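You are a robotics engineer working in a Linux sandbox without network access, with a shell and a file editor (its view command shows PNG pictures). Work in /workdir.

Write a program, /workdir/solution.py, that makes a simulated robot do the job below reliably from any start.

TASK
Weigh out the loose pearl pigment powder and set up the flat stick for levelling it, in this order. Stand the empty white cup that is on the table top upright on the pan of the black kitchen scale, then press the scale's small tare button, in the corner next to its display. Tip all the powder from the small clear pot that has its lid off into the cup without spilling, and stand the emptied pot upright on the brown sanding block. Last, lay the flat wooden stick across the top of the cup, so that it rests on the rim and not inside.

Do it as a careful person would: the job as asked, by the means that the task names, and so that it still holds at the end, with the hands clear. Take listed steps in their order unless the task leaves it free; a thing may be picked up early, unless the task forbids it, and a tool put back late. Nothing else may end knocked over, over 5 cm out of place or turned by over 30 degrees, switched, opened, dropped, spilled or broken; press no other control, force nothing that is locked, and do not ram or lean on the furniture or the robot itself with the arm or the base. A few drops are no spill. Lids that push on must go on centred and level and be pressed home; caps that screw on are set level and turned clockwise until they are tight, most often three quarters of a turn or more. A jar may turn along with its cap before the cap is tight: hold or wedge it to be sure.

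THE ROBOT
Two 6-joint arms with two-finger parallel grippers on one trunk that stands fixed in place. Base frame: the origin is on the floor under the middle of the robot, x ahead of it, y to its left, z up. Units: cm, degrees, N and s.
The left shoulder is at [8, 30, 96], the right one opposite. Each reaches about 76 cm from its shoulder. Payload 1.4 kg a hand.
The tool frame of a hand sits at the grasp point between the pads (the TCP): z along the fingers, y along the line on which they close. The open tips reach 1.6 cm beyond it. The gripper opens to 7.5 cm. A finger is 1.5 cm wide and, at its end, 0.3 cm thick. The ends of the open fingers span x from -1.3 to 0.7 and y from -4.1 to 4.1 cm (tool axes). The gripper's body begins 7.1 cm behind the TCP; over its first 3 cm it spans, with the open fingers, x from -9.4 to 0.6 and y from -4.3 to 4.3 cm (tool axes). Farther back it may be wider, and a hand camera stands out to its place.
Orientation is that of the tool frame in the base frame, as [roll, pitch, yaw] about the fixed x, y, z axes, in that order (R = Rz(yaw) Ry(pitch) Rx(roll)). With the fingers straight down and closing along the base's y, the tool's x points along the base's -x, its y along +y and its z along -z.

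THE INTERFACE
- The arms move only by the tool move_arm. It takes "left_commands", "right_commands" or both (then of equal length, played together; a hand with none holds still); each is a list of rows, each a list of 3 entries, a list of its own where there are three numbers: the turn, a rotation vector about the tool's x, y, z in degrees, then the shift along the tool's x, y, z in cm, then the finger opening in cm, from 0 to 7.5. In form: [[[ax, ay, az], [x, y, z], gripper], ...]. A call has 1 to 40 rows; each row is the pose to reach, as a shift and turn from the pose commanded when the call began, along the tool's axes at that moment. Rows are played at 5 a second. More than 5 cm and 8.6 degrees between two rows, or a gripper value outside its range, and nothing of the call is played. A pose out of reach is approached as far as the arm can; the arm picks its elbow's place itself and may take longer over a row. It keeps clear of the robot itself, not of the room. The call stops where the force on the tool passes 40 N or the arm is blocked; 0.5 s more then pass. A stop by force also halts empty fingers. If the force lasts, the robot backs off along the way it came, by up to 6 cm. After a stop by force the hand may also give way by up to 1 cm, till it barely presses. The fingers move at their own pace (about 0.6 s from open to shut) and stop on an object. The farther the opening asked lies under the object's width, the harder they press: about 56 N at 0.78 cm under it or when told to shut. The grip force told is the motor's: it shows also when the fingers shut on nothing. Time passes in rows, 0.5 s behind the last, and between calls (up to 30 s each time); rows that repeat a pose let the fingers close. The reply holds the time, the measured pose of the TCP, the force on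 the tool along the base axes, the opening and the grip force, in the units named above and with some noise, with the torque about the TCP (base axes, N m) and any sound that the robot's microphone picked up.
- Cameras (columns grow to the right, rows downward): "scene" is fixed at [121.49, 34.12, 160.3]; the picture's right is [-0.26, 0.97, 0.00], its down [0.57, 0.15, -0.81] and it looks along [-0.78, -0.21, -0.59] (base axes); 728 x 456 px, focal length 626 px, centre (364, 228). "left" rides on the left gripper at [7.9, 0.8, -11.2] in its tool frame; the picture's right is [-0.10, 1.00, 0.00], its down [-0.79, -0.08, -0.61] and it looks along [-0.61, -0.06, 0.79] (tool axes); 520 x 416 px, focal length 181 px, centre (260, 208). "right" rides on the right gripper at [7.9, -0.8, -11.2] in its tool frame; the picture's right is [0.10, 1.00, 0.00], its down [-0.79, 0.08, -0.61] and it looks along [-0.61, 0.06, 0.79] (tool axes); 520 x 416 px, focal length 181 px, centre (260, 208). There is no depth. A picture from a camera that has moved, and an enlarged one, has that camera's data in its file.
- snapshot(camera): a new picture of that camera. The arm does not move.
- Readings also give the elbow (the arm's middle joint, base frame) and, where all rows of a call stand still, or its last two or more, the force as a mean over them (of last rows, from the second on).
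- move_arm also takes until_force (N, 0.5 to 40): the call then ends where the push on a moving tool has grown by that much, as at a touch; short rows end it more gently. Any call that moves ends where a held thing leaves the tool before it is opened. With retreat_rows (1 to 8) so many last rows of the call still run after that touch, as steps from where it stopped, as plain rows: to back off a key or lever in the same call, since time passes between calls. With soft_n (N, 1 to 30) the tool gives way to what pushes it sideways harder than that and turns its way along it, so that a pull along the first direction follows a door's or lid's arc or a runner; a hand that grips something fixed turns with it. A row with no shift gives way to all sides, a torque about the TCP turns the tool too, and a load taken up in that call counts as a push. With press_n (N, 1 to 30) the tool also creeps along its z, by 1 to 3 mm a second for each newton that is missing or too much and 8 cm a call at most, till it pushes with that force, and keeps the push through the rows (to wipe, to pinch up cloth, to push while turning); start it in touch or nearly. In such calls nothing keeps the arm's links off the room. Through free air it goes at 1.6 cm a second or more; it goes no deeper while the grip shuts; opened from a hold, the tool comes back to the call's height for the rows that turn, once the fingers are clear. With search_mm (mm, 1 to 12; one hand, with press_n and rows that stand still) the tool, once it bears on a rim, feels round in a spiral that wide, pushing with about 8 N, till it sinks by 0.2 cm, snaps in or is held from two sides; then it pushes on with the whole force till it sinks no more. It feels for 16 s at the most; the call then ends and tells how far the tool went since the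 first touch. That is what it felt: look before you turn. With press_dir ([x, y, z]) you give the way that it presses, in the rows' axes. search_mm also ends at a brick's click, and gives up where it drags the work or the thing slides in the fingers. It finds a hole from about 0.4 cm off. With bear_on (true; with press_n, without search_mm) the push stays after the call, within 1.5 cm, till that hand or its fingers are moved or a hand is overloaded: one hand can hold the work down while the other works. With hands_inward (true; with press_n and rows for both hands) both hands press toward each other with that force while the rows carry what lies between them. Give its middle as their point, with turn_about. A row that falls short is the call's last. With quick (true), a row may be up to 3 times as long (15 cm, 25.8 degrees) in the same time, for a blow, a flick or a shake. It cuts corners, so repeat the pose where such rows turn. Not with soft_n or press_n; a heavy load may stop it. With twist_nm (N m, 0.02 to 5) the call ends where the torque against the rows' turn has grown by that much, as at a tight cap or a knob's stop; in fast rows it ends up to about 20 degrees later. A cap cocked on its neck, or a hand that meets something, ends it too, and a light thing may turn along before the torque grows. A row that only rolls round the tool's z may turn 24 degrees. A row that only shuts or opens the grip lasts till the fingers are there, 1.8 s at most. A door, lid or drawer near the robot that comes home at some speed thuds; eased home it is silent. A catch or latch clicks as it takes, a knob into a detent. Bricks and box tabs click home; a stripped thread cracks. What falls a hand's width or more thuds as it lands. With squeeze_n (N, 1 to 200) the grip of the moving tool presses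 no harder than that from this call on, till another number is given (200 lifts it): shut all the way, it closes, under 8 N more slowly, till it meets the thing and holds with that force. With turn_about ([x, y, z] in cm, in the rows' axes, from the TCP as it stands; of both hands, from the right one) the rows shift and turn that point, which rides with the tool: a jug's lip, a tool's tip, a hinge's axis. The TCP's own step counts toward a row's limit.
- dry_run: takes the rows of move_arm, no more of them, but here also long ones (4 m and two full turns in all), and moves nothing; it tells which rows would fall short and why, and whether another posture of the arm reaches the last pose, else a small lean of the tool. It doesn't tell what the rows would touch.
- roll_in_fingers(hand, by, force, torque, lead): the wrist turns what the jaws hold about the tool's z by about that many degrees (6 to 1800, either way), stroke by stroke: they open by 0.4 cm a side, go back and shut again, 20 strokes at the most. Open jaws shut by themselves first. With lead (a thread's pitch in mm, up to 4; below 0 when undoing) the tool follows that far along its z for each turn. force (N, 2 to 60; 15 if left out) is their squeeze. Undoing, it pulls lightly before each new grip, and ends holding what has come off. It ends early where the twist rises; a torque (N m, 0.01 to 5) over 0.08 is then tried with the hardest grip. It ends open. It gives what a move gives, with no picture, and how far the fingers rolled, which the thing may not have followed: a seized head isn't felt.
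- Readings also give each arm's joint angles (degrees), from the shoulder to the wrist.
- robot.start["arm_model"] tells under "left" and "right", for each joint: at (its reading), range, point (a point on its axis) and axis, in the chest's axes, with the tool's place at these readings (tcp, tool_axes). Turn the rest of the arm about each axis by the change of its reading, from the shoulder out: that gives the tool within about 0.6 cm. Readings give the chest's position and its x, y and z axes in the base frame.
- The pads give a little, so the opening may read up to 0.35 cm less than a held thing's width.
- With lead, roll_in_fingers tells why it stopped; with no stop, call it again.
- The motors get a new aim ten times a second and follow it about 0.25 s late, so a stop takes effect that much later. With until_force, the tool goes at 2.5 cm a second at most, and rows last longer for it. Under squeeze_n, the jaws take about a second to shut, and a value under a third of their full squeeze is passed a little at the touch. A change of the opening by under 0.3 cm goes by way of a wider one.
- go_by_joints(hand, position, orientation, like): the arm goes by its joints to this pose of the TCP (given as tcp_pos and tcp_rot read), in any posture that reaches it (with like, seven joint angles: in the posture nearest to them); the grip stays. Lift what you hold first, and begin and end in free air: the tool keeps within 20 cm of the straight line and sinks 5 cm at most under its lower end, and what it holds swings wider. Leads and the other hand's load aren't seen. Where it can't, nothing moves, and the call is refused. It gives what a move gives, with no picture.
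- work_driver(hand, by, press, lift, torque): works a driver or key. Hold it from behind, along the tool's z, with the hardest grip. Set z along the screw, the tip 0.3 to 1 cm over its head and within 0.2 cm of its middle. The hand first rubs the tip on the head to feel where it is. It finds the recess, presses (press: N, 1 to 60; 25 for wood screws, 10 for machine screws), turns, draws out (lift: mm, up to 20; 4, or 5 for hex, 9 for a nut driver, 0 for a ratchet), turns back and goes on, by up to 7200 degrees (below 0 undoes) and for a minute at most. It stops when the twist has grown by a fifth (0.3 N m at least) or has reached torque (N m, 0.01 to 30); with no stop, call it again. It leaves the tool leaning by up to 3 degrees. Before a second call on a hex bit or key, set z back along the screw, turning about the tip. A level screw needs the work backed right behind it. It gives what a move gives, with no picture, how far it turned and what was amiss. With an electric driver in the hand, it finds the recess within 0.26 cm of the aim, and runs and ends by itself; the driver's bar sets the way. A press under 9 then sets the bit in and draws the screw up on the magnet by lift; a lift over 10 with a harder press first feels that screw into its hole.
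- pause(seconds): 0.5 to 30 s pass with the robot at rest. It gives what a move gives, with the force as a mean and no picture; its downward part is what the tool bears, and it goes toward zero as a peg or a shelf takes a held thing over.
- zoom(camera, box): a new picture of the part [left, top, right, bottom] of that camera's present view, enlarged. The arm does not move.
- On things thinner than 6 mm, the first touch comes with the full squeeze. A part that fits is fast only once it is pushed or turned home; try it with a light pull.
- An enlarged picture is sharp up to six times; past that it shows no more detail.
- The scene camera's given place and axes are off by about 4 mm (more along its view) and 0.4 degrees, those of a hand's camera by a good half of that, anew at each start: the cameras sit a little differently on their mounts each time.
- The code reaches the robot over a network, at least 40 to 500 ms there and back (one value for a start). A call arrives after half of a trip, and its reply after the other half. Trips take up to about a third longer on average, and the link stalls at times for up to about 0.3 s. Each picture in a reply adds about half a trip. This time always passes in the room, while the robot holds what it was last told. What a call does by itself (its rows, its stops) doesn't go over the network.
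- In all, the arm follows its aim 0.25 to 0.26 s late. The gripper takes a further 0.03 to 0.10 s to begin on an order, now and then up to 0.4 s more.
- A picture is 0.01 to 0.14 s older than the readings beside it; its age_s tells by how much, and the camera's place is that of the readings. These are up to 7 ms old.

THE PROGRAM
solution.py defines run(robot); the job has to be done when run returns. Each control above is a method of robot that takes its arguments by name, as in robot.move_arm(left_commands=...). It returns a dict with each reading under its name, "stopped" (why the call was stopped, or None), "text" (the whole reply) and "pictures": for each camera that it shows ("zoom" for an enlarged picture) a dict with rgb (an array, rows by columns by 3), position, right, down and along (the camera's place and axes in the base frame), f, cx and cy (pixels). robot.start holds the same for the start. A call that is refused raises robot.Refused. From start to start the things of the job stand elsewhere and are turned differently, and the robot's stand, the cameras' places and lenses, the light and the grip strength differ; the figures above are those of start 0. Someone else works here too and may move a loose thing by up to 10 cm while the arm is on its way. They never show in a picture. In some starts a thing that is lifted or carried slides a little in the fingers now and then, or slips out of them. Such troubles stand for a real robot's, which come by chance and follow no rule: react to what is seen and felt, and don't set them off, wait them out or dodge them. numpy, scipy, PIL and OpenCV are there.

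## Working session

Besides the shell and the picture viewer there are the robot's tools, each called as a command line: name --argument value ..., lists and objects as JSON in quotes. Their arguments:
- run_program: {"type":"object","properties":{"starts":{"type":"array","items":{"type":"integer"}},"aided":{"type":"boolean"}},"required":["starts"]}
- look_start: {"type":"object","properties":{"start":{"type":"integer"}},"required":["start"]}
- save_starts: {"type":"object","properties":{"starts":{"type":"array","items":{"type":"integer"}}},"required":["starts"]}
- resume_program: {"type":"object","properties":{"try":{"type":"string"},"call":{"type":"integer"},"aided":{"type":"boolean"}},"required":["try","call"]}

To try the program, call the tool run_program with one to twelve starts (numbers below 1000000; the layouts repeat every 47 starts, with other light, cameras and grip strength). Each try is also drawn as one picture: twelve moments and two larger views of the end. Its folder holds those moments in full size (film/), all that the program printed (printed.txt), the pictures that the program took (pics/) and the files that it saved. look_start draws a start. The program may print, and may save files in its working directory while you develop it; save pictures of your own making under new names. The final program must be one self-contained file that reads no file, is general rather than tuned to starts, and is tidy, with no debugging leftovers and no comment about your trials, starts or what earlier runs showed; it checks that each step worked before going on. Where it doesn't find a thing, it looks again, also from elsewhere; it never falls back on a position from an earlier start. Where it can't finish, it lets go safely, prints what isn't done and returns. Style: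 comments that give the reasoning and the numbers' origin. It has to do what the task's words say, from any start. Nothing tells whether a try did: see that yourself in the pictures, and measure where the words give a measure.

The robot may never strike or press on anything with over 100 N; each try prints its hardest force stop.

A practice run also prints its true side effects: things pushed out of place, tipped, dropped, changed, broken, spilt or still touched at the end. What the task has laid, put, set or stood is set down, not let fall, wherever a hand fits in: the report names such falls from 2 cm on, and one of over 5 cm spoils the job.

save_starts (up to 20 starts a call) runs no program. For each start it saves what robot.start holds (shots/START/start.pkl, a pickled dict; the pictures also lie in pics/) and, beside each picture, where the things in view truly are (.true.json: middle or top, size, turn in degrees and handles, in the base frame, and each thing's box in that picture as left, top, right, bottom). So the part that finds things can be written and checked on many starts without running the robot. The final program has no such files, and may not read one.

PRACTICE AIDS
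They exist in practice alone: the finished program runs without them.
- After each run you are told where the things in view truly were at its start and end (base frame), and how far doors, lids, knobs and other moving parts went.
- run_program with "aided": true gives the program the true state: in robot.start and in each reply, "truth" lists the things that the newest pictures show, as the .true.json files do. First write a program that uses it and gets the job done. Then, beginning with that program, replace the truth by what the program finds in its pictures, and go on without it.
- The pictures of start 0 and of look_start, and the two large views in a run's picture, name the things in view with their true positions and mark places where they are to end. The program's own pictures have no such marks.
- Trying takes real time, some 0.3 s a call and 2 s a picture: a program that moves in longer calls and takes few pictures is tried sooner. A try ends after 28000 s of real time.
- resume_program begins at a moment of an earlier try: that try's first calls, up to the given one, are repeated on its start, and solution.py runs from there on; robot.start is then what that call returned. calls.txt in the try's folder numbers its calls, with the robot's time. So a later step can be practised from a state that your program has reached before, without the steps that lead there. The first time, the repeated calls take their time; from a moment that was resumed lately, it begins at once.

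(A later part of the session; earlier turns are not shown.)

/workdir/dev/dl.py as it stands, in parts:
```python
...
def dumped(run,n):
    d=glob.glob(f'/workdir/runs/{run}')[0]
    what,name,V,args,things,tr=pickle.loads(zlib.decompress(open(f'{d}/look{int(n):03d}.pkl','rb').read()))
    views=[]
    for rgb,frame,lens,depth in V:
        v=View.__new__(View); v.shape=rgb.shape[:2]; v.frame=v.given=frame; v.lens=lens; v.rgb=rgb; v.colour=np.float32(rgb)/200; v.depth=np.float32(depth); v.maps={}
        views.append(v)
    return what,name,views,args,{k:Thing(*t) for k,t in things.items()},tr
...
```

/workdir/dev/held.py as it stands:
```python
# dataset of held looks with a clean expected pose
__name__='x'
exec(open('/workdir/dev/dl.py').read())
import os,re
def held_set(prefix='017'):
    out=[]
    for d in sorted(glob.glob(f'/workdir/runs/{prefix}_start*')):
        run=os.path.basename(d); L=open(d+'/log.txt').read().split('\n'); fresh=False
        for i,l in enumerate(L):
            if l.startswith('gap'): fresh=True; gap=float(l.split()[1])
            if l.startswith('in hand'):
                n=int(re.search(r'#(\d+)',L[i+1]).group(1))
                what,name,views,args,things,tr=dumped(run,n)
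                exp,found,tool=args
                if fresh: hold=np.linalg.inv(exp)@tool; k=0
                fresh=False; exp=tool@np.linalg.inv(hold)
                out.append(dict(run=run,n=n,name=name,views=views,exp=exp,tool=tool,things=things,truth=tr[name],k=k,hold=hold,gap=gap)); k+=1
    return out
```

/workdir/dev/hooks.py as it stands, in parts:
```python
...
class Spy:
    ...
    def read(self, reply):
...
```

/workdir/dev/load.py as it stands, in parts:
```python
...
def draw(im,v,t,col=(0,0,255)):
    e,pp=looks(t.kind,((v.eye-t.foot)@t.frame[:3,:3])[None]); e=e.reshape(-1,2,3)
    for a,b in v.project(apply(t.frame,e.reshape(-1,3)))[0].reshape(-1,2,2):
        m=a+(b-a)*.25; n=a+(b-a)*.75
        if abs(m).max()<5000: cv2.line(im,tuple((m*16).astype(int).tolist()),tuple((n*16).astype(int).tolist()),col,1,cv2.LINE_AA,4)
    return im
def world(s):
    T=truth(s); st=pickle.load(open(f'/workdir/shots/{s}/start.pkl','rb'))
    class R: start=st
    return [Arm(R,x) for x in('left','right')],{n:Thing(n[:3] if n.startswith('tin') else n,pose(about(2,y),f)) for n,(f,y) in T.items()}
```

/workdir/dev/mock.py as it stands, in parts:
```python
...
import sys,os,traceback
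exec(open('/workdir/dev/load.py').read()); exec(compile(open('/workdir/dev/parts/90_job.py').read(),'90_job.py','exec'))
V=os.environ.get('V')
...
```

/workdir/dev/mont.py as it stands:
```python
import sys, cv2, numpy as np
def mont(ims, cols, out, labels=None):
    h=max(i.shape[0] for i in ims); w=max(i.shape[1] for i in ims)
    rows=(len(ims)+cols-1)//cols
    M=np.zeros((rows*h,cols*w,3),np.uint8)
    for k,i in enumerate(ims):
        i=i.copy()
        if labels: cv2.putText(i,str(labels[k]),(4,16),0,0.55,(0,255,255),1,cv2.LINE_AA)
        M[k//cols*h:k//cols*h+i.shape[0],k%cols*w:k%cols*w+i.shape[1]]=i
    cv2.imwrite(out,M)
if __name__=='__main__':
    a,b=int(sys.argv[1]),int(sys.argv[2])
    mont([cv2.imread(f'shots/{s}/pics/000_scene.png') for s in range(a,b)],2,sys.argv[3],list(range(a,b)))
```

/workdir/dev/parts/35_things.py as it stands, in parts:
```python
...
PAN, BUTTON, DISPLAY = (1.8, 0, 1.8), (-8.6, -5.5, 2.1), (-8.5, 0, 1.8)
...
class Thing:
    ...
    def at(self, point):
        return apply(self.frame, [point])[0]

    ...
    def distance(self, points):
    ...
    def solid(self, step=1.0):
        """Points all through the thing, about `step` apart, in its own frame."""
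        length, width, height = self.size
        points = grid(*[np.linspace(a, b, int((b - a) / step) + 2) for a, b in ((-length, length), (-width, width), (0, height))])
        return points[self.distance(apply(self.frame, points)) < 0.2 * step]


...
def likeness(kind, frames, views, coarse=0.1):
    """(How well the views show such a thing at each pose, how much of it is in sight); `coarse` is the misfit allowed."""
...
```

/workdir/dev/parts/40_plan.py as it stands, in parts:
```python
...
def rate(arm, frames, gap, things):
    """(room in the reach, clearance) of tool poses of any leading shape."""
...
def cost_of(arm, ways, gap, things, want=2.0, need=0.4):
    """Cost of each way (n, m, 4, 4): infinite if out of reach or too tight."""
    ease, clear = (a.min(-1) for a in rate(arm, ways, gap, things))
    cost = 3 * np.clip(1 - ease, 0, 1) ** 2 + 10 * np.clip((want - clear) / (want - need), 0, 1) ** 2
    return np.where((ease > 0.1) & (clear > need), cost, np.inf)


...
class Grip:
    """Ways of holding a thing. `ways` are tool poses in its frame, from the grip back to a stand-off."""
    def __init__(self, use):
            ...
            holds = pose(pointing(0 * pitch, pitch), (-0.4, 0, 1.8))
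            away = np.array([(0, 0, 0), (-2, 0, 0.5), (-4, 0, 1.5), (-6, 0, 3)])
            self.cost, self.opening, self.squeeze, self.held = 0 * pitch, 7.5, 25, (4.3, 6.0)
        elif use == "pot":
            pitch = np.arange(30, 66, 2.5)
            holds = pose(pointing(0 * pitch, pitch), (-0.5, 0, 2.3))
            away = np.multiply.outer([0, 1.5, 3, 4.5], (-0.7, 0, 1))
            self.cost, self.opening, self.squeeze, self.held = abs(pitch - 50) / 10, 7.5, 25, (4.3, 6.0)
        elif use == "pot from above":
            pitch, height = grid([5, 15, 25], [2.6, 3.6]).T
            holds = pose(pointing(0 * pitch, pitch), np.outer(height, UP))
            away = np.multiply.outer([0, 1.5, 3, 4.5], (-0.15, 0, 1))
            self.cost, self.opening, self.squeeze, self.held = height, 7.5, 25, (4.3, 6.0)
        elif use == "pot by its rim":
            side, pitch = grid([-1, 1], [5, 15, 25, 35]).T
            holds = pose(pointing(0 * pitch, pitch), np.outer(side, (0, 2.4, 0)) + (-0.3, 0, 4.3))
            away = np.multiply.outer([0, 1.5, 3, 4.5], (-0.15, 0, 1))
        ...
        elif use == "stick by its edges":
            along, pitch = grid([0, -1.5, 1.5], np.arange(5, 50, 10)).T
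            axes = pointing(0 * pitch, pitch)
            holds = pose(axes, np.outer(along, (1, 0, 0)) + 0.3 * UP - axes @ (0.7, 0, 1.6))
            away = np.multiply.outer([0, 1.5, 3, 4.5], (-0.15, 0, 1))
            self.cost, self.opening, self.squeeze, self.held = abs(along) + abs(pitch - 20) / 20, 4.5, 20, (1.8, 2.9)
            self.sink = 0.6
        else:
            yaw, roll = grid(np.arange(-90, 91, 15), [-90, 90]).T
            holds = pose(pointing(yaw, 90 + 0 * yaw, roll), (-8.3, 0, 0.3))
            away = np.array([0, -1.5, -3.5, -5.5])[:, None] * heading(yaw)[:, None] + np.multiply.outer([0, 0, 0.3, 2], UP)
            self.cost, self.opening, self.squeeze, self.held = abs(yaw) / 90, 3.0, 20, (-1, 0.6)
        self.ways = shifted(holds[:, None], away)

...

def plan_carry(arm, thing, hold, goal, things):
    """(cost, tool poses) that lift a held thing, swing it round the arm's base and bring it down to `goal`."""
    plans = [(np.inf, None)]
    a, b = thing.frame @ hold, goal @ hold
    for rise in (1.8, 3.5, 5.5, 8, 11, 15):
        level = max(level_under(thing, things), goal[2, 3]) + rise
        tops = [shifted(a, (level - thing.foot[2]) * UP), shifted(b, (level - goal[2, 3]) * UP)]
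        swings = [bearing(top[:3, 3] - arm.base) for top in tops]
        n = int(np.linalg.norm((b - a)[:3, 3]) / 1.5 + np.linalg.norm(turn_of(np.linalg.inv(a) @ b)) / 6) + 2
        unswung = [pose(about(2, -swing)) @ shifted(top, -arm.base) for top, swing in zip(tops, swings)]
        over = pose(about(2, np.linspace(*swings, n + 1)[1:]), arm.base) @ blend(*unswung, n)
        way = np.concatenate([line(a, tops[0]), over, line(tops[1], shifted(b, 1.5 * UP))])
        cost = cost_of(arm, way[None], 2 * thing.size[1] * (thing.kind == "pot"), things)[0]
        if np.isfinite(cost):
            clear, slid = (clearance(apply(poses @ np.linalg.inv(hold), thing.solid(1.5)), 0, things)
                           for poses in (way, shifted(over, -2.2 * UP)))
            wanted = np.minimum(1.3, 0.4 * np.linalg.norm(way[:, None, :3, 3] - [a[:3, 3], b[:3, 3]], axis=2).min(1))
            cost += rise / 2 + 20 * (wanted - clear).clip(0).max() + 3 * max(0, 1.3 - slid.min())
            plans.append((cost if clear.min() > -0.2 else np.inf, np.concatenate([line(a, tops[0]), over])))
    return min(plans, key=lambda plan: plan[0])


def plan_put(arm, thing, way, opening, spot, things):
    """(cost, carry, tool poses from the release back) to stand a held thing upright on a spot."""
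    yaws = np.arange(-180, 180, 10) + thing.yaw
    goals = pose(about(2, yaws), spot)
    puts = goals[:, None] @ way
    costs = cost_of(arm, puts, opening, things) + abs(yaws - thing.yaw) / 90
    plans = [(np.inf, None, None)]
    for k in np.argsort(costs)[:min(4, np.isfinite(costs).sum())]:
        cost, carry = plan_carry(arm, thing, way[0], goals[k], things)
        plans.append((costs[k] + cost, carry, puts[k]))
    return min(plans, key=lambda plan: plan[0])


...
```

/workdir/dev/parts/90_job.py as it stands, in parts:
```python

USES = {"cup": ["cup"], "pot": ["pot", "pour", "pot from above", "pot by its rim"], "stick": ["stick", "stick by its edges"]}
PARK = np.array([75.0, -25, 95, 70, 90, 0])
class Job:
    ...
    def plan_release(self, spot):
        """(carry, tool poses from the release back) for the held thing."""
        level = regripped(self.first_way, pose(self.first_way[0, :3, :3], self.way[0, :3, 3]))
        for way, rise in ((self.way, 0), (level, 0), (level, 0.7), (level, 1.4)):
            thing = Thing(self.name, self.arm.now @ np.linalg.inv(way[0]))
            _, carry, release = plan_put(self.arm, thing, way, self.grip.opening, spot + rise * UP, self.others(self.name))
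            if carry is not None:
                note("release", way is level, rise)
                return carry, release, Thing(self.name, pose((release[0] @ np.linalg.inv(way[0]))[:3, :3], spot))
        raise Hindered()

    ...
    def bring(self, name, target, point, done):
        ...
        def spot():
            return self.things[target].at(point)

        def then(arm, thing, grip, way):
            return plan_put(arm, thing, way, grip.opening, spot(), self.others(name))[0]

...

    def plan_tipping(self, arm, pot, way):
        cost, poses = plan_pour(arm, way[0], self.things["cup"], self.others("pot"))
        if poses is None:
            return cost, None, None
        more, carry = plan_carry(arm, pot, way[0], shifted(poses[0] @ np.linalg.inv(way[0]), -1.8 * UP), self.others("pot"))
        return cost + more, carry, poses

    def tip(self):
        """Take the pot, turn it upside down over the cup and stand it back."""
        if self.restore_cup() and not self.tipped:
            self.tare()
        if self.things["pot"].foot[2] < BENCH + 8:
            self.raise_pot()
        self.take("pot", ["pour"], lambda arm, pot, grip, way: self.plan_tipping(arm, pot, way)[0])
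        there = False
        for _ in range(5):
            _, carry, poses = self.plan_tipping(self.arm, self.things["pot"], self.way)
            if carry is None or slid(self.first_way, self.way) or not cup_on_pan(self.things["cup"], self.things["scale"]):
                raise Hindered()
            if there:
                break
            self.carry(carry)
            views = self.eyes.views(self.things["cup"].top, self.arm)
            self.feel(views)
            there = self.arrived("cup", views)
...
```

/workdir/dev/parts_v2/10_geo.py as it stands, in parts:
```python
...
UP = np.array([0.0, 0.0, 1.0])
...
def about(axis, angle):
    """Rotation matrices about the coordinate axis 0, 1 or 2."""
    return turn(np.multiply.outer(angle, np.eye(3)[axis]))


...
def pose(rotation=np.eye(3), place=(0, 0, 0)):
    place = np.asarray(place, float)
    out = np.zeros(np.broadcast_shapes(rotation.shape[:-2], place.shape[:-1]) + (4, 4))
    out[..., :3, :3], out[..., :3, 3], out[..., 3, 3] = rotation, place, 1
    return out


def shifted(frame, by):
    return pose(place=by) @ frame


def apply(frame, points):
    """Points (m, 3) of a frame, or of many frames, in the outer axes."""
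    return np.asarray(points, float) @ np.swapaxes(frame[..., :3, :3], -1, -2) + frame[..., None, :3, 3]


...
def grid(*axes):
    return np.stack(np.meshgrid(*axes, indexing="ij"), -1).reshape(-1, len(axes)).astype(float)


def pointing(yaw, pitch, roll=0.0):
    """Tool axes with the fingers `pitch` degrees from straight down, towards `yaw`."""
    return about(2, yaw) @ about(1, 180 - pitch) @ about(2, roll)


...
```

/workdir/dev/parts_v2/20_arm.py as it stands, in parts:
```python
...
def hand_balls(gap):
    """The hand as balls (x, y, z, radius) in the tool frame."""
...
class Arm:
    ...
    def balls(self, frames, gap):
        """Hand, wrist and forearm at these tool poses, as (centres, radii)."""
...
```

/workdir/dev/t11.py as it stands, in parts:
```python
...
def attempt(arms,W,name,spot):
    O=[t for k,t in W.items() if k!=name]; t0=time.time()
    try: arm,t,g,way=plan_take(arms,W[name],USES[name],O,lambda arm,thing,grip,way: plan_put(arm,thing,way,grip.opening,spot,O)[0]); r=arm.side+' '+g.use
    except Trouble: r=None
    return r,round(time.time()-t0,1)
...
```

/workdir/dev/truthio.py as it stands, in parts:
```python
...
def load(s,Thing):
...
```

```bash
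cd /workdir && python3 - <<'E'
import re
p='dev/parts/40_plan.py'; s=open(p).read()
a=s.index('        elif use == "pot from above":'); b=s.index('        else:\n            yaw, roll = grid(np.arange(-90, 91, 15)')
s=s[:a]+'''        elif use == "pot on its side":
            pitch = np.arange(-60, 111, 10.0)
            axes = pointing(0 * pitch, pitch)
            holds = pose(axes, 2.0 * UP - 0.3 * axes[:, :, 2])
            away = axes[:, None, :, 2] * np.array([0, -1.5, -3.5, -5.5])[:, None]
            self.cost, self.opening, self.squeeze, self.held = abs(pitch - 60) / 60, 7.0, 25, (4.3, 6.0)
        elif use == "pot by its rim":
            side, pitch = grid([-1, 1], np.arange(20, 66, 5)).T
            axes = pointing(0 * pitch, pitch)
            holds = pose(axes, np.outer(side, (0, 2.35, 0)) + (0.2, 0, 3.2) - axes @ (0.7, 0, 1.6))
            away = np.multiply.outer([0, 1.5, 3, 4.5], (-0.4, 0, 1))
            self.cost, self.opening, self.squeeze, self.held = pitch / 10, 2.0, 20, (0.05, 1.2)
        elif use == "stick by its edges":
            along, pitch = grid([0, -1.5, 1.5], np.arange(10, 71, 10)).T
            axes = pointing(0 * pitch, pitch)
            holds = pose(axes, np.outer(along, (1, 0, 0)) + 0.3 * UP - axes @ (0.7, 0, 1.6))
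            away = np.multiply.outer([0, 1.5, 3, 4.5], (-0.4, 0, 1))
            self.cost, self.opening, self.squeeze, self.held = abs(along) + abs(pitch - 30) / 20, 4.5, 20, (1.8, 2.9)
            self.sink = 0.6
'''+s[b:]
s=s.replace('''        unswung = [pose(about(2, -swing)) @ shifted(top, -arm.base) for top, swing in zip(tops, swings)]
''','''        if thing.lies:
            tops[0][:3, :3] = about(2, swings[0] - swings[1]) @ b[:3, :3]
        unswung = [pose(about(2, -swing)) @ shifted(top, -arm.base) for top, swing in zip(tops, swings)]
''')
open(p,'w').write(s)
p='dev/parts/90_job.py'; s=open(p).read()
s=s.replace('"pot": ["pot", "pour", "pot from above", "pot by its rim"]','"pot": ["pot", "pot on its side", "pot by its rim"]')
open(p,'w').write(s)
p='dev/t11.py'; s=open(p).read()
s=s.replace('"pot": ["pot", "pour", "pot from above", "pot by its rim"]','"pot": ["pot", "pot on its side", "pot by its rim"]')
open(p,'w').write(s)
E
python3 dev/t11.py six 0 1; (python3 dev/t11.py stand 0 24 > /tmp/a.txt &  python3 dev/t11.py lie 0 24 > /tmp/b.txt; wait); cat /tmp/a.txt /tmp/b.txt; python3 dev/t11.py stick 0 16
```

```text
(None, 0.3)
40 [ 3.91 -6.41  1.8 ] 114 (None, 0.1)
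29 [ 2.64 -7.5   1.8 ] -68 (None, 0.3)
19 [ 3.59 -7.69  1.8 ] 165 (None, 0.1)
22 [ 3.4 -7.5  1.8] -30 (None, 0.1)
40 [ 2.66 -6.67  1.8 ] 4 (None, 0.3)
38 [ 5.43 -7.54  1.8 ] 137 (None, 0.1)
12 [ 2.21 -7.44  1.8 ] -110 (None, 0.5)
37 [ 2.83 -6.91  1.8 ] -130 (None, 0.2)
17 [ 3.62 -8.44  1.8 ] -22 (None, 0.1)
32 [ 3.43 -7.68  1.8 ] -171 (None, 0.1)
29 [ 5.55 -8.42  1.8 ] -94 (None, 0.0)
7 [-1.82 -7.56  1.8 ] 28 ('right pot', 0.4)
23 [ 2.16 -6.7   1.8 ] 70 (None, 0.2)
24 [ 5.69 -6.16  1.8 ] -77 (None, 0.0)
21 [ 4.47 -6.58  1.8 ] -121 (None, 0.0)
10 [ 2.03 -8.37  1.8 ] 0 (None, 0.4)
30 [ 2.75 -6.45  1.8 ] -29 (None, 0.2)
8 [ 4.06 -7.07  1.8 ] 102 (None, 0.0)
37 [ 1.15 -6.85  1.8 ] -60 (None, 0.4)
12 [ 2.77 -7.21  1.8 ] -104 (None, 0.3)
25 [ 0.27 -7.11  1.8 ] 30 ('right pot by its rim', 0.7)
5 [-1.94 -5.84  1.8 ] 76 ('right pot', 0.3)
37 [ 0.45 -6.3   1.8 ] 124 ('right pot by its rim', 0.4)
15 [ 7.53 -7.92  1.8 ] -11 (None, 0.0)
stand 0.16666666666666666
40 [ -6.31 -21.62   2.8 ] -117 ('right pot', 0.8)
29 [  5.87 -26.75   2.8 ] -68 ('right pot on its side', 0.1)
19 [ -5.44 -23.52   2.8 ] -64 ('right pot by its rim', 0.2)
22 [  5.64 -31.82   2.8 ] -98 ('right pot on its side', 0.1)
32 [ -3.68 -24.47   2.8 ] -21 (None, 0.0)
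28 [ -0.66 -35.1    2.8 ] -14 (None, 0.0)
38 [ -0.57 -33.88   2.8 ] 84 ('right pot on its side', 0.2)
34 [ -5.92 -29.7    2.8 ] 165 ('right pot by its rim', 0.2)
16 [ 11.13 -17.36   2.8 ] -25 (None, 0.0)
6 [  4.43 -29.05   2.8 ] 46 (None, 0.0)
32 [ 16.99 -26.2    2.8 ] 173 (None, 0.1)
45 [  3.86 -27.86   2.8 ] -26 ('right pot on its side', 0.1)
29 [  1.54 -30.03   2.8 ] 117 ('right pot by its rim', 0.4)
19 [ -5.33 -26.56   2.8 ] -39 (None, 0.1)
33 [  8.07 -28.65   2.8 ] 144 ('right pot by its rim', 0.3)
34 [ -4.82 -25.35   2.8 ] 4 (None, 0.0)
25 [  4.9  -24.18   2.8 ] -100 ('right pot', 0.3)
1 [  6.14 -32.91   2.8 ] -38 (None, 0.0)
28 [ -5.73 -23.76   2.8 ] 65 (None, 0.1)
46 [ -3.86 -22.77   2.8 ] -37 (None, 0.0)
43 [  6.72 -27.25   2.8 ] 165 ('right pot by its rim', 0.4)
9 [-11.19 -31.1    2.8 ] 121 ('right pot', 0.7)
12 [ -3.98 -24.4    2.8 ] 31 (None, 0.0)
35 [ -0.14 -37.3    2.8 ] 62 ('right pot on its side', 0.1)
lie 0.5416666666666666
40 [ 6.67 22.66  0.  ] -96 (None, 0.0)
29 [7.25 5.42 1.8 ] -74 (None, 0.0)
44 [-2.12  6.31  1.8 ] -122 (None, 0.0)
6 [-4.22  7.79  1.8 ] -86 (None, 0.0)
13 [-5.76  7.62  1.8 ] -104 (None, 0.0)
40 [-3.68  7.41  1.8 ] -114 (None, 0.0)
12 [-6.29  1.87  1.8 ] -106 (None, 0.0)
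35 [-2.16  4.07  1.8 ] -96 (None, 0.0)
38 [2.02 8.21 1.8 ] -142 (None, 0.0)
19 [-3.7   2.23  1.8 ] -94 (None, 0.0)
7 [6.48 2.51 1.8 ] -94 (None, 0.0)
11 [6.6  0.66 1.8 ] -103 (None, 0.0)
46 [-4.32  5.22  1.8 ] -108 (None, 0.0)
22 [-2.74  7.28  1.8 ] -89 (None, 0.0)
17 [-5.72  1.18  1.8 ] -141 ('left stick by its edges', 0.2)
5 [10.58 -2.65  1.8 ] -77 (None, 0.0)
stick 0.0625
```

```bash
cd /workdir && cat > dev/t13.py <<'E'
exec(open('/workdir/dev/load.py').read())
rng=np.random.default_rng(0); mode=sys.argv[1]
for n in range(14):
    s=int(rng.choice([k for k in range(47) if k!=39])); arms,W=world(s); W['cup']=Thing('cup',pose(place=W['scale'].at(PAN)))
    name='pot'; O=[t for k,t in W.items() if k!=name]; a,b={'stand':(W['tinR'],W['cup']),'lie':(W['tinR'],W['block'])}[mode]
    for _ in range(500):
        p=a.foot+(b.foot-a.foot)*rng.uniform(.2,1)+rng.normal(size=3)*(1.5 if mode=='stand' else 4); p[2]=90
        if W['scale'].distance(p+UP)<0: p[2]=91.8
        yaw=rng.uniform(-180,180)
        t=Thing(name,pose(about(2,yaw)@about(1,90),p+2.8*UP) if mode=='lie' else pose(about(2,yaw),p))
        if min(o.distance(apply(t.frame,t.solid())+.25*UP).min() for o in O)>0.1: break
    print(s,W['scale'].foot,t.foot-W['scale'].foot,round(yaw))
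    frames = t.frame @ pose(about(2, np.arange(-180, 180, 10)))
    for u in ["pot by its rim"] if mode=='stand' else ['pot on its side']:
        g=Grip(u)
        for arm in arms:
            P=frames[:,None,None]@g.ways
            e,c=(x.min(-1) for x in rate(arm,P,g.opening,O)); i=np.unravel_index(np.where(e>.1,c,-99).argmax(),c.shape)
            if not (e>.1).any(): print('   ',arm.side,'unreachable'); continue
            pts,rad=arm.balls(P[i],g.opening); d={k:(o.distance(pts)-rad) for k,o in W.items() if k!=name}; d['bench']=pts[...,2]-90-rad
            k=min(d,key=lambda k:d[k].min()); j=np.unravel_index(d[k].argmin(),d[k].shape); hb=hand_balls(g.opening)
            print('   ',arm.side,(e>.1).sum(),'clear %.2f'%c[i],'yaw',i[0]*10-180+round(yaw),'hold',i[1],k,'step',j[0],hb[j[1]] if j[1]<len(hb) else 'arm%d'%(j[1]-len(hb)))
E
python3 dev/t13.py stand; python3 dev/t13.py lie
```

```text
40 [51.  -5.4 90. ] [ 3.91 -6.41  1.8 ] 114
    left 57 clear 0.24 yaw -6 hold 8 tinR step 0 [-4.1 -2.2 -3.8  1.2]
    right 196 clear 0.24 yaw -6 hold 8 tinR step 0 [-4.1 -2.2 -3.8  1.2]
29 [51.  -0.4 90. ] [ 2.64 -7.5   1.8 ] -68
    left 84 clear 0.93 yaw -18 hold 8 tinR step 0 [-0.35 -1.25  1.3   0.25]
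    right 191 clear 0.93 yaw -18 hold 8 tinR step 0 [-0.35 -1.25  1.3   0.25]
19 [56.  12.7 90. ] [ 3.59 -7.69  1.8 ] 165
    left 107 clear 0.72 yaw 35 hold 19 cup step 0 [-0.35  1.25  1.3   0.25]
    right 58 clear 0.72 yaw 35 hold 19 cup step 0 [-0.35  1.25  1.3   0.25]
22 [56.  -6.9 90. ] [ 3.4 -7.5  1.8] -30
    left 19 clear 0.16 yaw -20 hold 9 scale step 0 [  8.6   0.8 -12.1   1.8]
    right 144 clear 0.54 yaw -20 hold 8 tinR step 0 [-0.35 -1.25  1.3   0.25]
40 [51.  -5.4 90. ] [ 2.66 -6.67  1.8 ] 4
    left 60 clear 0.89 yaw -6 hold 9 scale step 0 [  8.6   0.8 -12.1   1.8]
    right 213 clear 0.89 yaw -6 hold 9 scale step 0 [  8.6   0.8 -12.1   1.8]
38 [51.  11.9 90. ] [ 5.43 -7.54  1.8 ] 137
    left 138 clear -0.39 yaw 307 hold 3 tinR step 0 [-4.1 -2.2 -3.8  1.2]
    right 86 clear -0.33 yaw 47 hold 15 tinR step 0 [-0.8 -2.5 -5.8  1.5]
12 [51. 18. 90.] [ 2.21 -7.44  1.8 ] -110
    left 208 clear 1.15 yaw 40 hold 18 cup step 0 [-0.35  1.25  1.3   0.25]
    right 76 clear 1.15 yaw 40 hold 18 cup step 0 [-0.35  1.25  1.3   0.25]
37 [56.   2.2 90. ] [ 2.83 -6.91  1.8 ] -130
    left 64 clear 0.73 yaw -10 hold 9 scale step 0 [  8.6   0.8 -12.1   1.8]
    right 112 clear 0.73 yaw -10 hold 9 scale step 0 [  8.6   0.8 -12.1   1.8]
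17 [51.  12.3 90. ] [ 3.62 -8.44  1.8 ] -22
    left 154 clear 0.71 yaw 28 hold 19 cup step 0 [-4.1  2.2 -3.8  1.2]
    right 105 clear 0.71 yaw 28 hold 19 cup step 0 [-4.1  2.2 -3.8  1.2]
32 [56.   8.4 90. ] [ 3.43 -7.68  1.8 ] -171
    left 86 clear 0.57 yaw -21 hold 8 tinR step 0 [-0.35 -1.25  1.3   0.25]
    right 81 clear 0.57 yaw -21 hold 8 tinR step 0 [-0.35 -1.25  1.3   0.25]
29 [51.  -0.4 90. ] [ 5.55 -8.42  1.8 ] -94
    left 61 clear -0.62 yaw -44 hold 6 cup step 0 [-0.8  2.5 -5.8  1.5]
    right 161 clear -0.03 yaw 26 hold 19 tinR step 0 [-0.9 -3.  -8.4  1.7]
7 [51.   3.1 90. ] [-1.82 -7.56  1.8 ] 28
    left 154 clear 3.21 yaw -22 hold 8 bench step 0 [  8.6  -0.8 -12.1   1.8]
    right 215 clear 3.65 yaw 48 hold 17 scale step 0 [ 0.45 -1.25  1.3   0.25]
23 [56.   4.7 90. ] [ 2.16 -6.7   1.8 ] 70
    left 84 clear 1.20 yaw -10 hold 9 cup step 0 [-4.1  2.2 -3.8  1.2]
    right 108 clear 1.20 yaw -10 hold 9 cup step 0 [-4.1  2.2 -3.8  1.2]
24 [51.  -6.6 90. ] [ 5.69 -6.16  1.8 ] -77
    left 40 clear -0.35 yaw -7 hold 9 cup step 0 [-3.1  2.5 -5.8  1.5]
    right 172 clear -0.22 yaw -7 hold 4 cup step 0 [-0.8  2.5 -5.8  1.5]
40 [51.  -5.4 90. ] [ -6.31 -21.62   2.8 ] -117
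    left 18 clear -2.26 yaw -67 hold 17 bench step 0 [ 0.45 -3.75  1.3   0.25]
    right 127 clear 3.31 yaw -117 hold 14 bench step 0 [-0.35 -3.75  1.3   0.25]
29 [51.  -0.4 90. ] [  5.87 -26.75   2.8 ] -68
    left unreachable
    right 48 clear 0.72 yaw -48 hold 15 bench step 0 [ 0.45 -3.75  1.3   0.25]
19 [56.  12.7 90. ] [ -5.44 -23.52   2.8 ] -64
    left 5 clear -3.13 yaw 16 hold 17 bench step 0 [-0.8 -5.  -5.8  1.5]
    right 69 clear -0.12 yaw -54 hold 17 block step 0 [-1.55 -3.95 -0.5   0.45]
22 [56.  -6.9 90. ] [  5.64 -31.82   2.8 ] -98
    left unreachable
    right 74 clear 0.72 yaw -78 hold 15 bench step 0 [ 0.45 -3.75  1.3   0.25]
32 [56.   8.4 90. ] [ -3.68 -24.47   2.8 ] -21
    left unreachable
    right 29 clear 0.53 yaw -1 hold 17 bench step 0 [ 0.45 -3.75  1.3   0.25]
28 [56.   3.8 90. ] [ -0.66 -35.1    2.8 ] -14
    left unreachable
    right 11 clear 3.20 yaw -14 hold 17 bench step 0 [ 0.45 -3.75  1.3   0.25]
38 [51.  11.9 90. ] [ -0.57 -33.88   2.8 ] 84
    left 161 clear -1.53 yaw 224 hold 0 bench step 0 [ 0.45 -3.75  1.3   0.25]
    right 52 clear 1.86 yaw 74 hold 16 bench step 0 [0.45 3.75 1.3  0.25]
34 [56.   1.6 90. ] [ -5.92 -29.7    2.8 ] 165
    left 150 clear -0.48 yaw 15 hold 3 bench step 0 [  8.6   0.8 -12.1   1.8]
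    right 99 clear 2.54 yaw -15 hold 1 block step 0 [-0.35 -3.75  1.3   0.25]
16 [46.  -4.2 90. ] [ 11.13 -17.36   2.8 ] -25
    left unreachable
    right 21 clear -1.92 yaw 5 hold 16 tinR step 0 [  8.6  -0.8 -12.1   1.8]
6 [51.  11.9 90. ] [  4.43 -29.05   2.8 ] 46
    left 56 clear -4.73 yaw -24 hold 17 tinR step 0 [-7.9  0.  -8.4  1.7]
    right 21 clear -3.13 yaw 36 hold 17 tinR step 0 [-7.7  5.  -5.8  1.5]
32 [56.   8.4 90. ] [ 16.99 -26.2    2.8 ] 173
    left unreachable
    right 172 clear -0.22 yaw 333 hold 2 tinR step 3 [-0.8  5.  -5.8  1.5]
45 [51.  16.7 90. ] [  3.86 -27.86   2.8 ] -26
    left unreachable
    right 30 clear 0.91 yaw -16 hold 17 bench step 0 [ 0.45 -3.75  1.3   0.25]
29 [51.  -0.4 90. ] [  1.54 -30.03   2.8 ] 117
    left 133 clear -2.08 yaw 247 hold 4 bench step 0 [  8.6  -0.8 -12.1   1.8]
    right 149 clear 0.53 yaw 277 hold 0 bench step 0 [ 0.45 -3.75  1.3   0.25]
19 [56.  12.7 90. ] [ -5.33 -26.56   2.8 ] -39
    left unreachable
    right 40 clear -1.71 yaw -29 hold 16 block step 0 [ 0.4 -3.8  0.5  0.3]
```

```bash
cd /workdir && python3 - <<'E'
p='dev/parts/40_plan.py'; s=open(p).read()
s=s.replace("def plan_carry(arm, thing, hold, goal, things):","def plan_carry(arm, thing, grip, hold, goal, things):")
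s=s.replace('cost_of(arm, way[None], 2 * thing.size[1] * (thing.kind == "pot"), things)','cost_of(arm, way[None], np.mean(grip.held), things)')
s=s.replace("def plan_put(arm, thing, way, opening, spot, things):","def plan_put(arm, thing, grip, way, spot, things):")
s=s.replace("costs = cost_of(arm, puts, opening, things)","costs = cost_of(arm, puts, grip.opening, things)")
s=s.replace("plan_carry(arm, thing, way[0], goals[k], things)","plan_carry(arm, thing, grip, way[0], goals[k], things)")
open(p,'w').write(s)
p='dev/parts/90_job.py'; s=open(p).read()
s=s.replace("plan_put(self.arm, thing, way, self.grip.opening, spot","plan_put(self.arm, thing, self.grip, way, spot")
s=s.replace("plan_put(arm, thing, way, grip.opening, spot()","plan_put(arm, thing, grip, way, spot()")
s=s.replace("def plan_tipping(self, arm, pot, way):","def plan_tipping(self, arm, pot, grip, way):")
s=s.replace("plan_carry(arm, pot, way[0], shifted","plan_carry(arm, pot, grip, way[0], shifted")
s=s.replace('lambda arm, pot, grip, way: self.plan_tipping(arm, pot, way)[0])','lambda *plan: self.plan_tipping(*plan)[0])')
s=s.replace('self.plan_tipping(self.arm, self.things["pot"], self.way)','self.plan_tipping(self.arm, self.things["pot"], self.grip, self.way)')
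open(p,'w').write(s)
p='dev/t11.py'; s=open(p).read()
s=s.replace('plan_put(arm,thing,way,grip.opening,spot,O)','plan_put(arm,thing,grip,way,spot,O)')
open(p,'w').write(s)
E
python3 dev/t11.py six 0 1; (python3 dev/t11.py stand 0 24 > /tmp/a.txt &  python3 dev/t11.py lie 0 24 > /tmp/b.txt; wait); cat /tmp/a.txt; tail -1 /tmp/b.txt
```

```text
('right pot by its rim', 0.4)
40 [ 3.91 -6.41  1.8 ] 114 (None, 0.1)
29 [ 2.64 -7.5   1.8 ] -68 ('right pot by its rim', 0.4)
19 [ 3.59 -7.69  1.8 ] 165 ('right pot by its rim', 0.1)
22 [ 3.4 -7.5  1.8] -30 ('right pot by its rim', 0.2)
40 [ 2.66 -6.67  1.8 ] 4 ('right pot by its rim', 0.4)
38 [ 5.43 -7.54  1.8 ] 137 (None, 0.1)
12 [ 2.21 -7.44  1.8 ] -110 ('right pot by its rim', 0.6)
37 [ 2.83 -6.91  1.8 ] -130 ('right pot by its rim', 0.2)
17 [ 3.62 -8.44  1.8 ] -22 ('right pot by its rim', 0.2)
32 [ 3.43 -7.68  1.8 ] -171 ('right pot by its rim', 0.1)
29 [ 5.55 -8.42  1.8 ] -94 (None, 0.0)
7 [-1.82 -7.56  1.8 ] 28 ('right pot', 0.4)
23 [ 2.16 -6.7   1.8 ] 70 (None, 0.3)
24 [ 5.69 -6.16  1.8 ] -77 (None, 0.1)
21 [ 4.47 -6.58  1.8 ] -121 (None, 0.0)
10 [ 2.03 -8.37  1.8 ] 0 ('right pot by its rim', 0.5)
30 [ 2.75 -6.45  1.8 ] -29 (None, 0.2)
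8 [ 4.06 -7.07  1.8 ] 102 (None, 0.0)
37 [ 1.15 -6.85  1.8 ] -60 ('right pot by its rim', 0.5)
12 [ 2.77 -7.21  1.8 ] -104 ('left pot by its rim', 0.4)
25 [ 0.27 -7.11  1.8 ] 30 ('right pot by its rim', 0.8)
5 [-1.94 -5.84  1.8 ] 76 ('right pot', 0.4)
37 [ 0.45 -6.3   1.8 ] 124 ('right pot by its rim', 0.5)
15 [ 7.53 -7.92  1.8 ] -11 (None, 0.0)
stand 0.625
lie 0.5833333333333334
```

```bash
cd /workdir && cat dev/dl.py dev/t6.py; ls runs/018_start10 runs/018_start10/pics | head -150 | tr '\n' ' '; grep -n -E "tipped|in hand pot|look pot" -A1 runs/018_start10/log.txt | cut -c1-150
```

```text
# show dumped looks: python3 dev/dl.py RUN:N RUN:N ...
exec(open('/workdir/dev/load.py').read())
import zlib
def dumped(run,n):
    d=glob.glob(f'/workdir/runs/{run}')[0]
    what,name,V,args,things,tr=pickle.loads(zlib.decompress(open(f'{d}/look{int(n):03d}.pkl','rb').read()))
    views=[]
    for rgb,frame,lens,depth in V:
        v=View.__new__(View); v.shape=rgb.shape[:2]; v.frame=v.given=frame; v.lens=lens; v.rgb=rgb; v.colour=np.float32(rgb)/200; v.depth=np.float32(depth); v.maps={}
        views.append(v)
    return what,name,views,args,{k:Thing(*t) for k,t in things.items()},tr
if __name__=='__main__':
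    ims=[];lab=[]
    for a in sys.argv[1:]:
        if a.startswith('-'): continue
        r,n=a.split(':'); what,name,views,args,things,tr=dumped(r,n)
        for v in views:
            im=np.ascontiguousarray(v.rgb[...,::-1]).copy()
            if '-h' in sys.argv: im[v.hidden]=im[v.hidden]*0.7+np.array([60,0,0])
            t=things.get(name)
            if what=='hand': t=Thing(t.kind,args[1] if args[1] is not None else args[0])
            if t and '-n' not in sys.argv: draw(im,v,t)
            if im.shape[1]>600 and im.shape[1]<800: im=im[:,79:649]
            ims.append(cv2.resize(im,(570,456))); lab.append(a+' '+name)
    mont(ims,min(len(ims),2 if len(ims)<=4 else 3 if len(ims)==6 and '-3' in sys.argv else 2),'/workdir/dev/m0.png',lab)
exec(open('/workdir/dev/held.py').read())
D=[d for d in held_set() if d['name']=='pot']
ims=[];lab=[]
for d in D:
    t=Thing('pot',d['exp']); c=(t.foot+t.top)/2
    pour=abs(d['hold'][2,2])<0.3
    if (sys.argv[1]=='pour')!=pour or (d['k']==0)!=(sys.argv[2]=='0'): continue
    for v in d['views']:
        p,dep=v.project(c); h=4.6*v.lens[0,0]/dep
        M=np.array([[2*h/170,0,p[0]-h],[0,2*h/170,p[1]-h]])
        ims.append(cv2.warpAffine(np.ascontiguousarray(v.rgb[...,::-1]),M,(170,170),flags=cv2.WARP_INVERSE_MAP|cv2.INTER_CUBIC)); lab.append(d['run'][9:]+':%d'%d['n'])
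mont(ims,10,'/workdir/dev/m0.png',lab); print(len(ims))
runs/018_start10: calls.txt film film.png log.txt look008.pkl look016.pkl look017.pkl look018.pkl look019.pkl look020.pkl look021.pkl look022.pkl look023.pkl look024.pkl look025.pkl look026.pkl look027.pkl look028.pkl look029.pkl look030.pkl look031.pkl look032.pkl look033.pkl look034.pkl look035.pkl look036.pkl look037.pkl look038.pkl look039.pkl look040.pkl look041.pkl look042.pkl look043.pkl look044.pkl look045.pkl look046.pkl look047.pkl look048.pkl look049.pkl pics printed.txt solution.py  runs/018_start10/pics: 000_left.json 000_left.png 000_right.json 000_right.png 000_scene.json 000_scene.png 004_zoom.json 004_zoom.png 005_zoom.json 005_zoom.png 006_zoom.json 006_zoom.png 007_zoom.json 007_zoom.png 010_left.json 010_left.png 012_left.json 012_left.png 015_left.json 015_left.png 018_left.json 018_left.png 021_left.json 021_left.png 024_left.json 024_left.png 026_left.json 026_left.png 032_right.json 032_right.png 034_right.json 034_right.png 037_right.json 037_right.png 040_right.json 040_right.png 043_right.json 043_right.png 046_right.json 046_right.png 048_right.json 048_right.png 057_left.json 057_left.png 058_zoom.json 058_zoom.png 061_left.json 061_left.png 062_zoom.json 062_zoom.png 066_left.json 066_left.png 067_zoom.json 067_zoom.png 070_left.json 070_left.png 071_zoom.json 071_zoom.png 078_left.json 078_left.png 079_zoom.json 079_zoom.png 086_right.json 086_right.png 087_zoom.json 087_zoom.png 097_right.json 097_right.png 098_zoom.json 098_zoom.png 105_right.json 105_right.png 106_zoom.json 106_zoom.png 110_right.json 110_right.png 111_zoom.json 111_zoom.png 114_right.json 114_right.png 115_zoom.json 115_zoom.png 120_right.json 120_right.png 121_zoom.json 121_zoom.png 125_right.json 125_right.png 126_zoom.json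 126_zoom.png 132_right.json 132_right.png 133_zoom.json 133_zoom.png 136_right.json 136_right.png 137_zoom.json 137_zoom.png 140_right.json 140_right.png 141_zoom.json 141_zoom.png 144_right.json 144_right.png 145_zoom.json 108:look pot [ 60.45 -18.61 101.8 ] 0.37 [(array([ 60.45, -18.61, 101.8 ]), 0.37)]
109-     #25 call 76 t=215 True err [ 0.85 -1.11  0.  ]
--
113:look pot [ 60.48 -18.58 101.8 ] 0.18 [(array([ 60.48, -18.58, 101.8 ]), 0.18)]
114-     #26 call 83 t=224 True err [ 0.88 -1.08  0.  ]
--
120:in hand pot [ 60.41 -18.62 103.7 ] [ 0.04  0.01 -0.  ] [ 1.4 -1.2 -0. ] 0.24
121-     #27 call 88 t=232 err [ 0.79 -0.98  0.  ] expected err [ 0.79 -0.94  0.  ]
--
125:in hand pot [ 59.55  -2.95 105.47] [-0.04 -0.04 -0.22] [-0.57 -0.14  0.  ] 0.33
126-     #28 call 91 t=238 err [ 1.02 -0.75  0.07] expected err [ 1.05 -0.71  0.29]
--
132:in hand pot [ 58.9   -2.23 109.12] [0.02 0.04 0.12] [-0.38  2.29  0.  ] 0.41
133-     #30 call 96 t=254 err [ 0.68 -0.72  0.38] expected err [ 0.64 -0.69  0.54]
134:tipped 150 [-0.11 -0.13 -0.09] True
135-    TRUTH pot [ 58.7  -2.4 104.7] [102.3, 107.1] -154.0 3
--
139:in hand pot [ 60.55 -18.66 105.03] [-0.01 -0.14 -0.1 ] [ 0.31 -0.02  0.  ] 0.33
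140-     #31 call 100 t=268 err [ 0.85 -1.07  0.13] expected err [ 0.84 -0.92  0.24]
--
148:look pot [ 60.31 -18.71 101.8 ] 0.23 [(array([ 60.31, -18.71, 101.8 ]), 0.23)]
149-     #32 call 107 t=279 True err [ 0.81 -1.01  0.  ]
--
153:look pot [ 60.35 -18.77 101.8 ] 0.24 [(array([ 60.35, -18.77, 101.8 ]), 0.24)]
154-     #33 call 110 t=286 True err [ 0.85 -1.07  0.  ]
--
156:look pot [ 60.44 -18.61 101.8 ] 0.39 [(array([ 60.42, -18.62, 101.8 ]), 0.39)]
157-     #34 call 114 t=291 True err [ 0.94 -0.91  0.  ]
--
162:in hand pot [ 60.25 -18.74 104.18] [-0.16 -0.04  0.06] [-0.16 -1.23  0.  ] 0.38
163-     #35 call 118 t=298 err [ 0.69 -0.85  0.08] expected err [ 0.88 -0.77  0.02]
--
168:in hand pot [ 51.76 -27.99 105.04] [-0.16 -0.05 -0.15] [-3.4   0.27  0.  ] 0.39
169-     #36 call 121 t=303 err [ 0.47 -0.84  0.23] expected err [ 0.63 -0.92  0.39]
--
177:look pot [ 52.25 -28.15  93.  ] 0.05 [(array([ 52.26, -28.15,  93.  ]), 0.05)]
178-     #38 call 127 t=315 True err [ 1.05 -0.75  0.  ]
--
217:look pot [ 51.74 -28.47  93.  ] 0.39 [(array([ 53.68, -31.8 ,  90.  ]), 0.42)]
218-     #48 call 155 t=383 True err [ 0.54 -1.07  0.  ]
```

```bash
cd /workdir && python3 - <<'E'
import sys; sys.path.insert(0,'dev')
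from mont import mont
import cv2,glob
d='runs/018_start10/pics/'
import os
fs=sorted(os.listdir(d)); print([f for f in fs if f.endswith('png')][-24:])
ims=[cv2.resize(cv2.imread(d+f),(520,416)) for f in ['114_right.png','115_zoom.png','132_right.png','133_zoom.png']]
mont(ims,2,'dev/m0.png',['114','115','132','133'])
E
```

```text
['137_zoom.png', '140_right.png', '141_zoom.png', '144_right.png', '145_zoom.png', '148_right.png', '149_zoom.png', '154_right.png', '155_zoom.png', '160_left.png', '161_zoom.png', '165_left.png', '166_zoom.png', '169_left.png', '170_zoom.png', '172_left.png', '173_zoom.png', '179_left.png', '180_zoom.png', '184_zoom.png', '185_zoom.png', '186_zoom.png', '187_zoom.png', '188_zoom.png']
```

View /workdir/dev/m0.png

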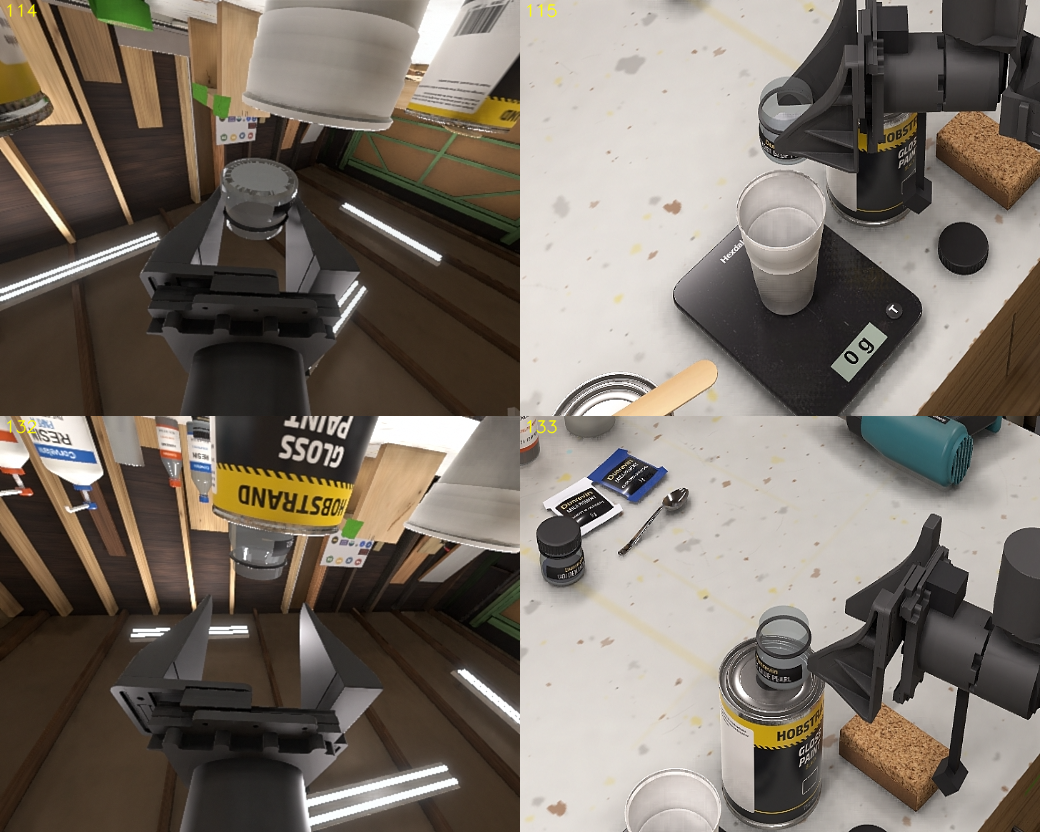

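```bash
cd /workdir && python3 - <<'E'
import sys; sys.path.insert(0,'dev')
from mont import mont
import cv2,glob
d='runs/018_start10/pics/'
def crop(f,c,h): 
    im=cv2.imread(d+f); return cv2.resize(im[c[1]-h:c[1]+h,c[0]-h:c[0]+h],(340,340),interpolation=cv2.INTER_CUBIC)
ims=[crop('114_right.png',(260,200),55),crop('120_right.png',(260,200),55),crop('125_right.png',(260,200),55),cv2.resize(cv2.imread(d+'121_zoom.png'),(340,340)),cv2.resize(cv2.imread(d+'184_zoom.png'),(340,340)),cv2.resize(cv2.imread(d+'187_zoom.png'),(340,340))]
mont(ims,3,'dev/m0.png',['114','120','125','121','184','187'])
E
```

```text
(no output)
```

View /workdir/dev/m0.png

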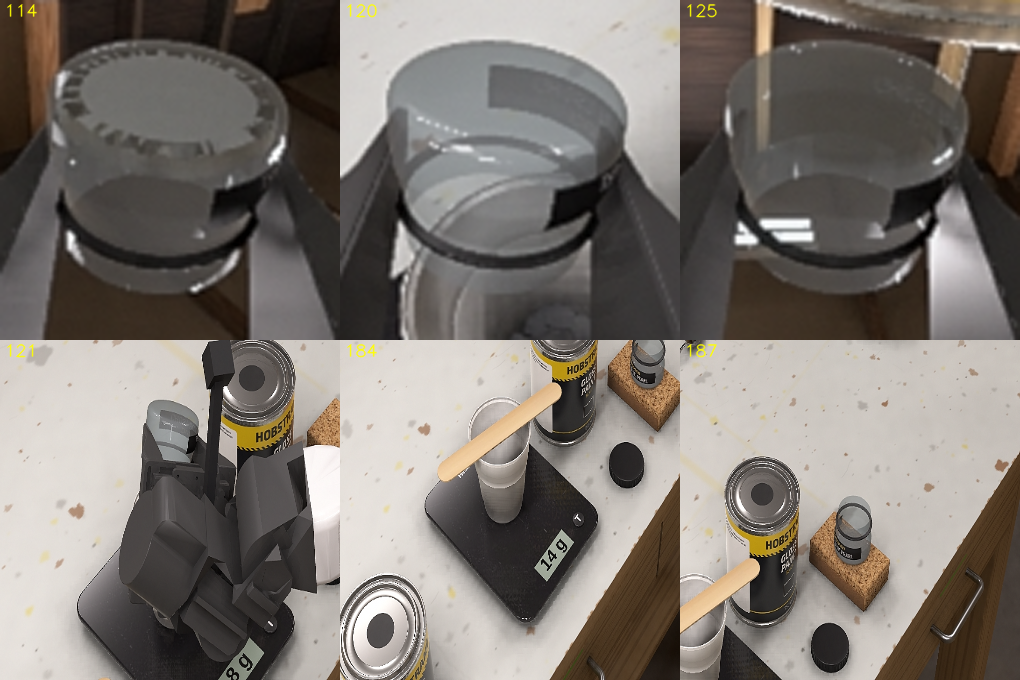

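```bash
cd /workdir && cat > dev/t14.py <<'E'
exec(open('/workdir/dev/dl.py').read().split("if __name__")[0])
what,name,views,args,things,tr=dumped('018_start10',48)
v=views[0]; im=np.ascontiguousarray(v.rgb[...,::-1]).copy(); im2=im.copy(); im2[v.hidden]=im2[v.hidden]*0.7+np.array([60,0,0])
t=Thing('pot',pose(place=(53.68,-31.8,90))); draw(im2,v,t); draw(im2,v,things['pot'],(0,255,0))
print(likeness('pot',np.array([t.frame,things['pot'].frame]),views), things['block'].foot, things['block'].yaw)
h,w=im.shape[:2]; c=lambda x: cv2.resize(x[h//4:3*h//4,w//4:3*w//4],(500,500))
mont([c(im),c(im2)],2,'/workdir/dev/m0.png',['a','b'])
E
python3 dev/t14.py
```

```text
(array([0.43, 0.39]), array([0.71, 1.  ])) [ 51.87 -28.    90.  ] -4.103271158093652
```

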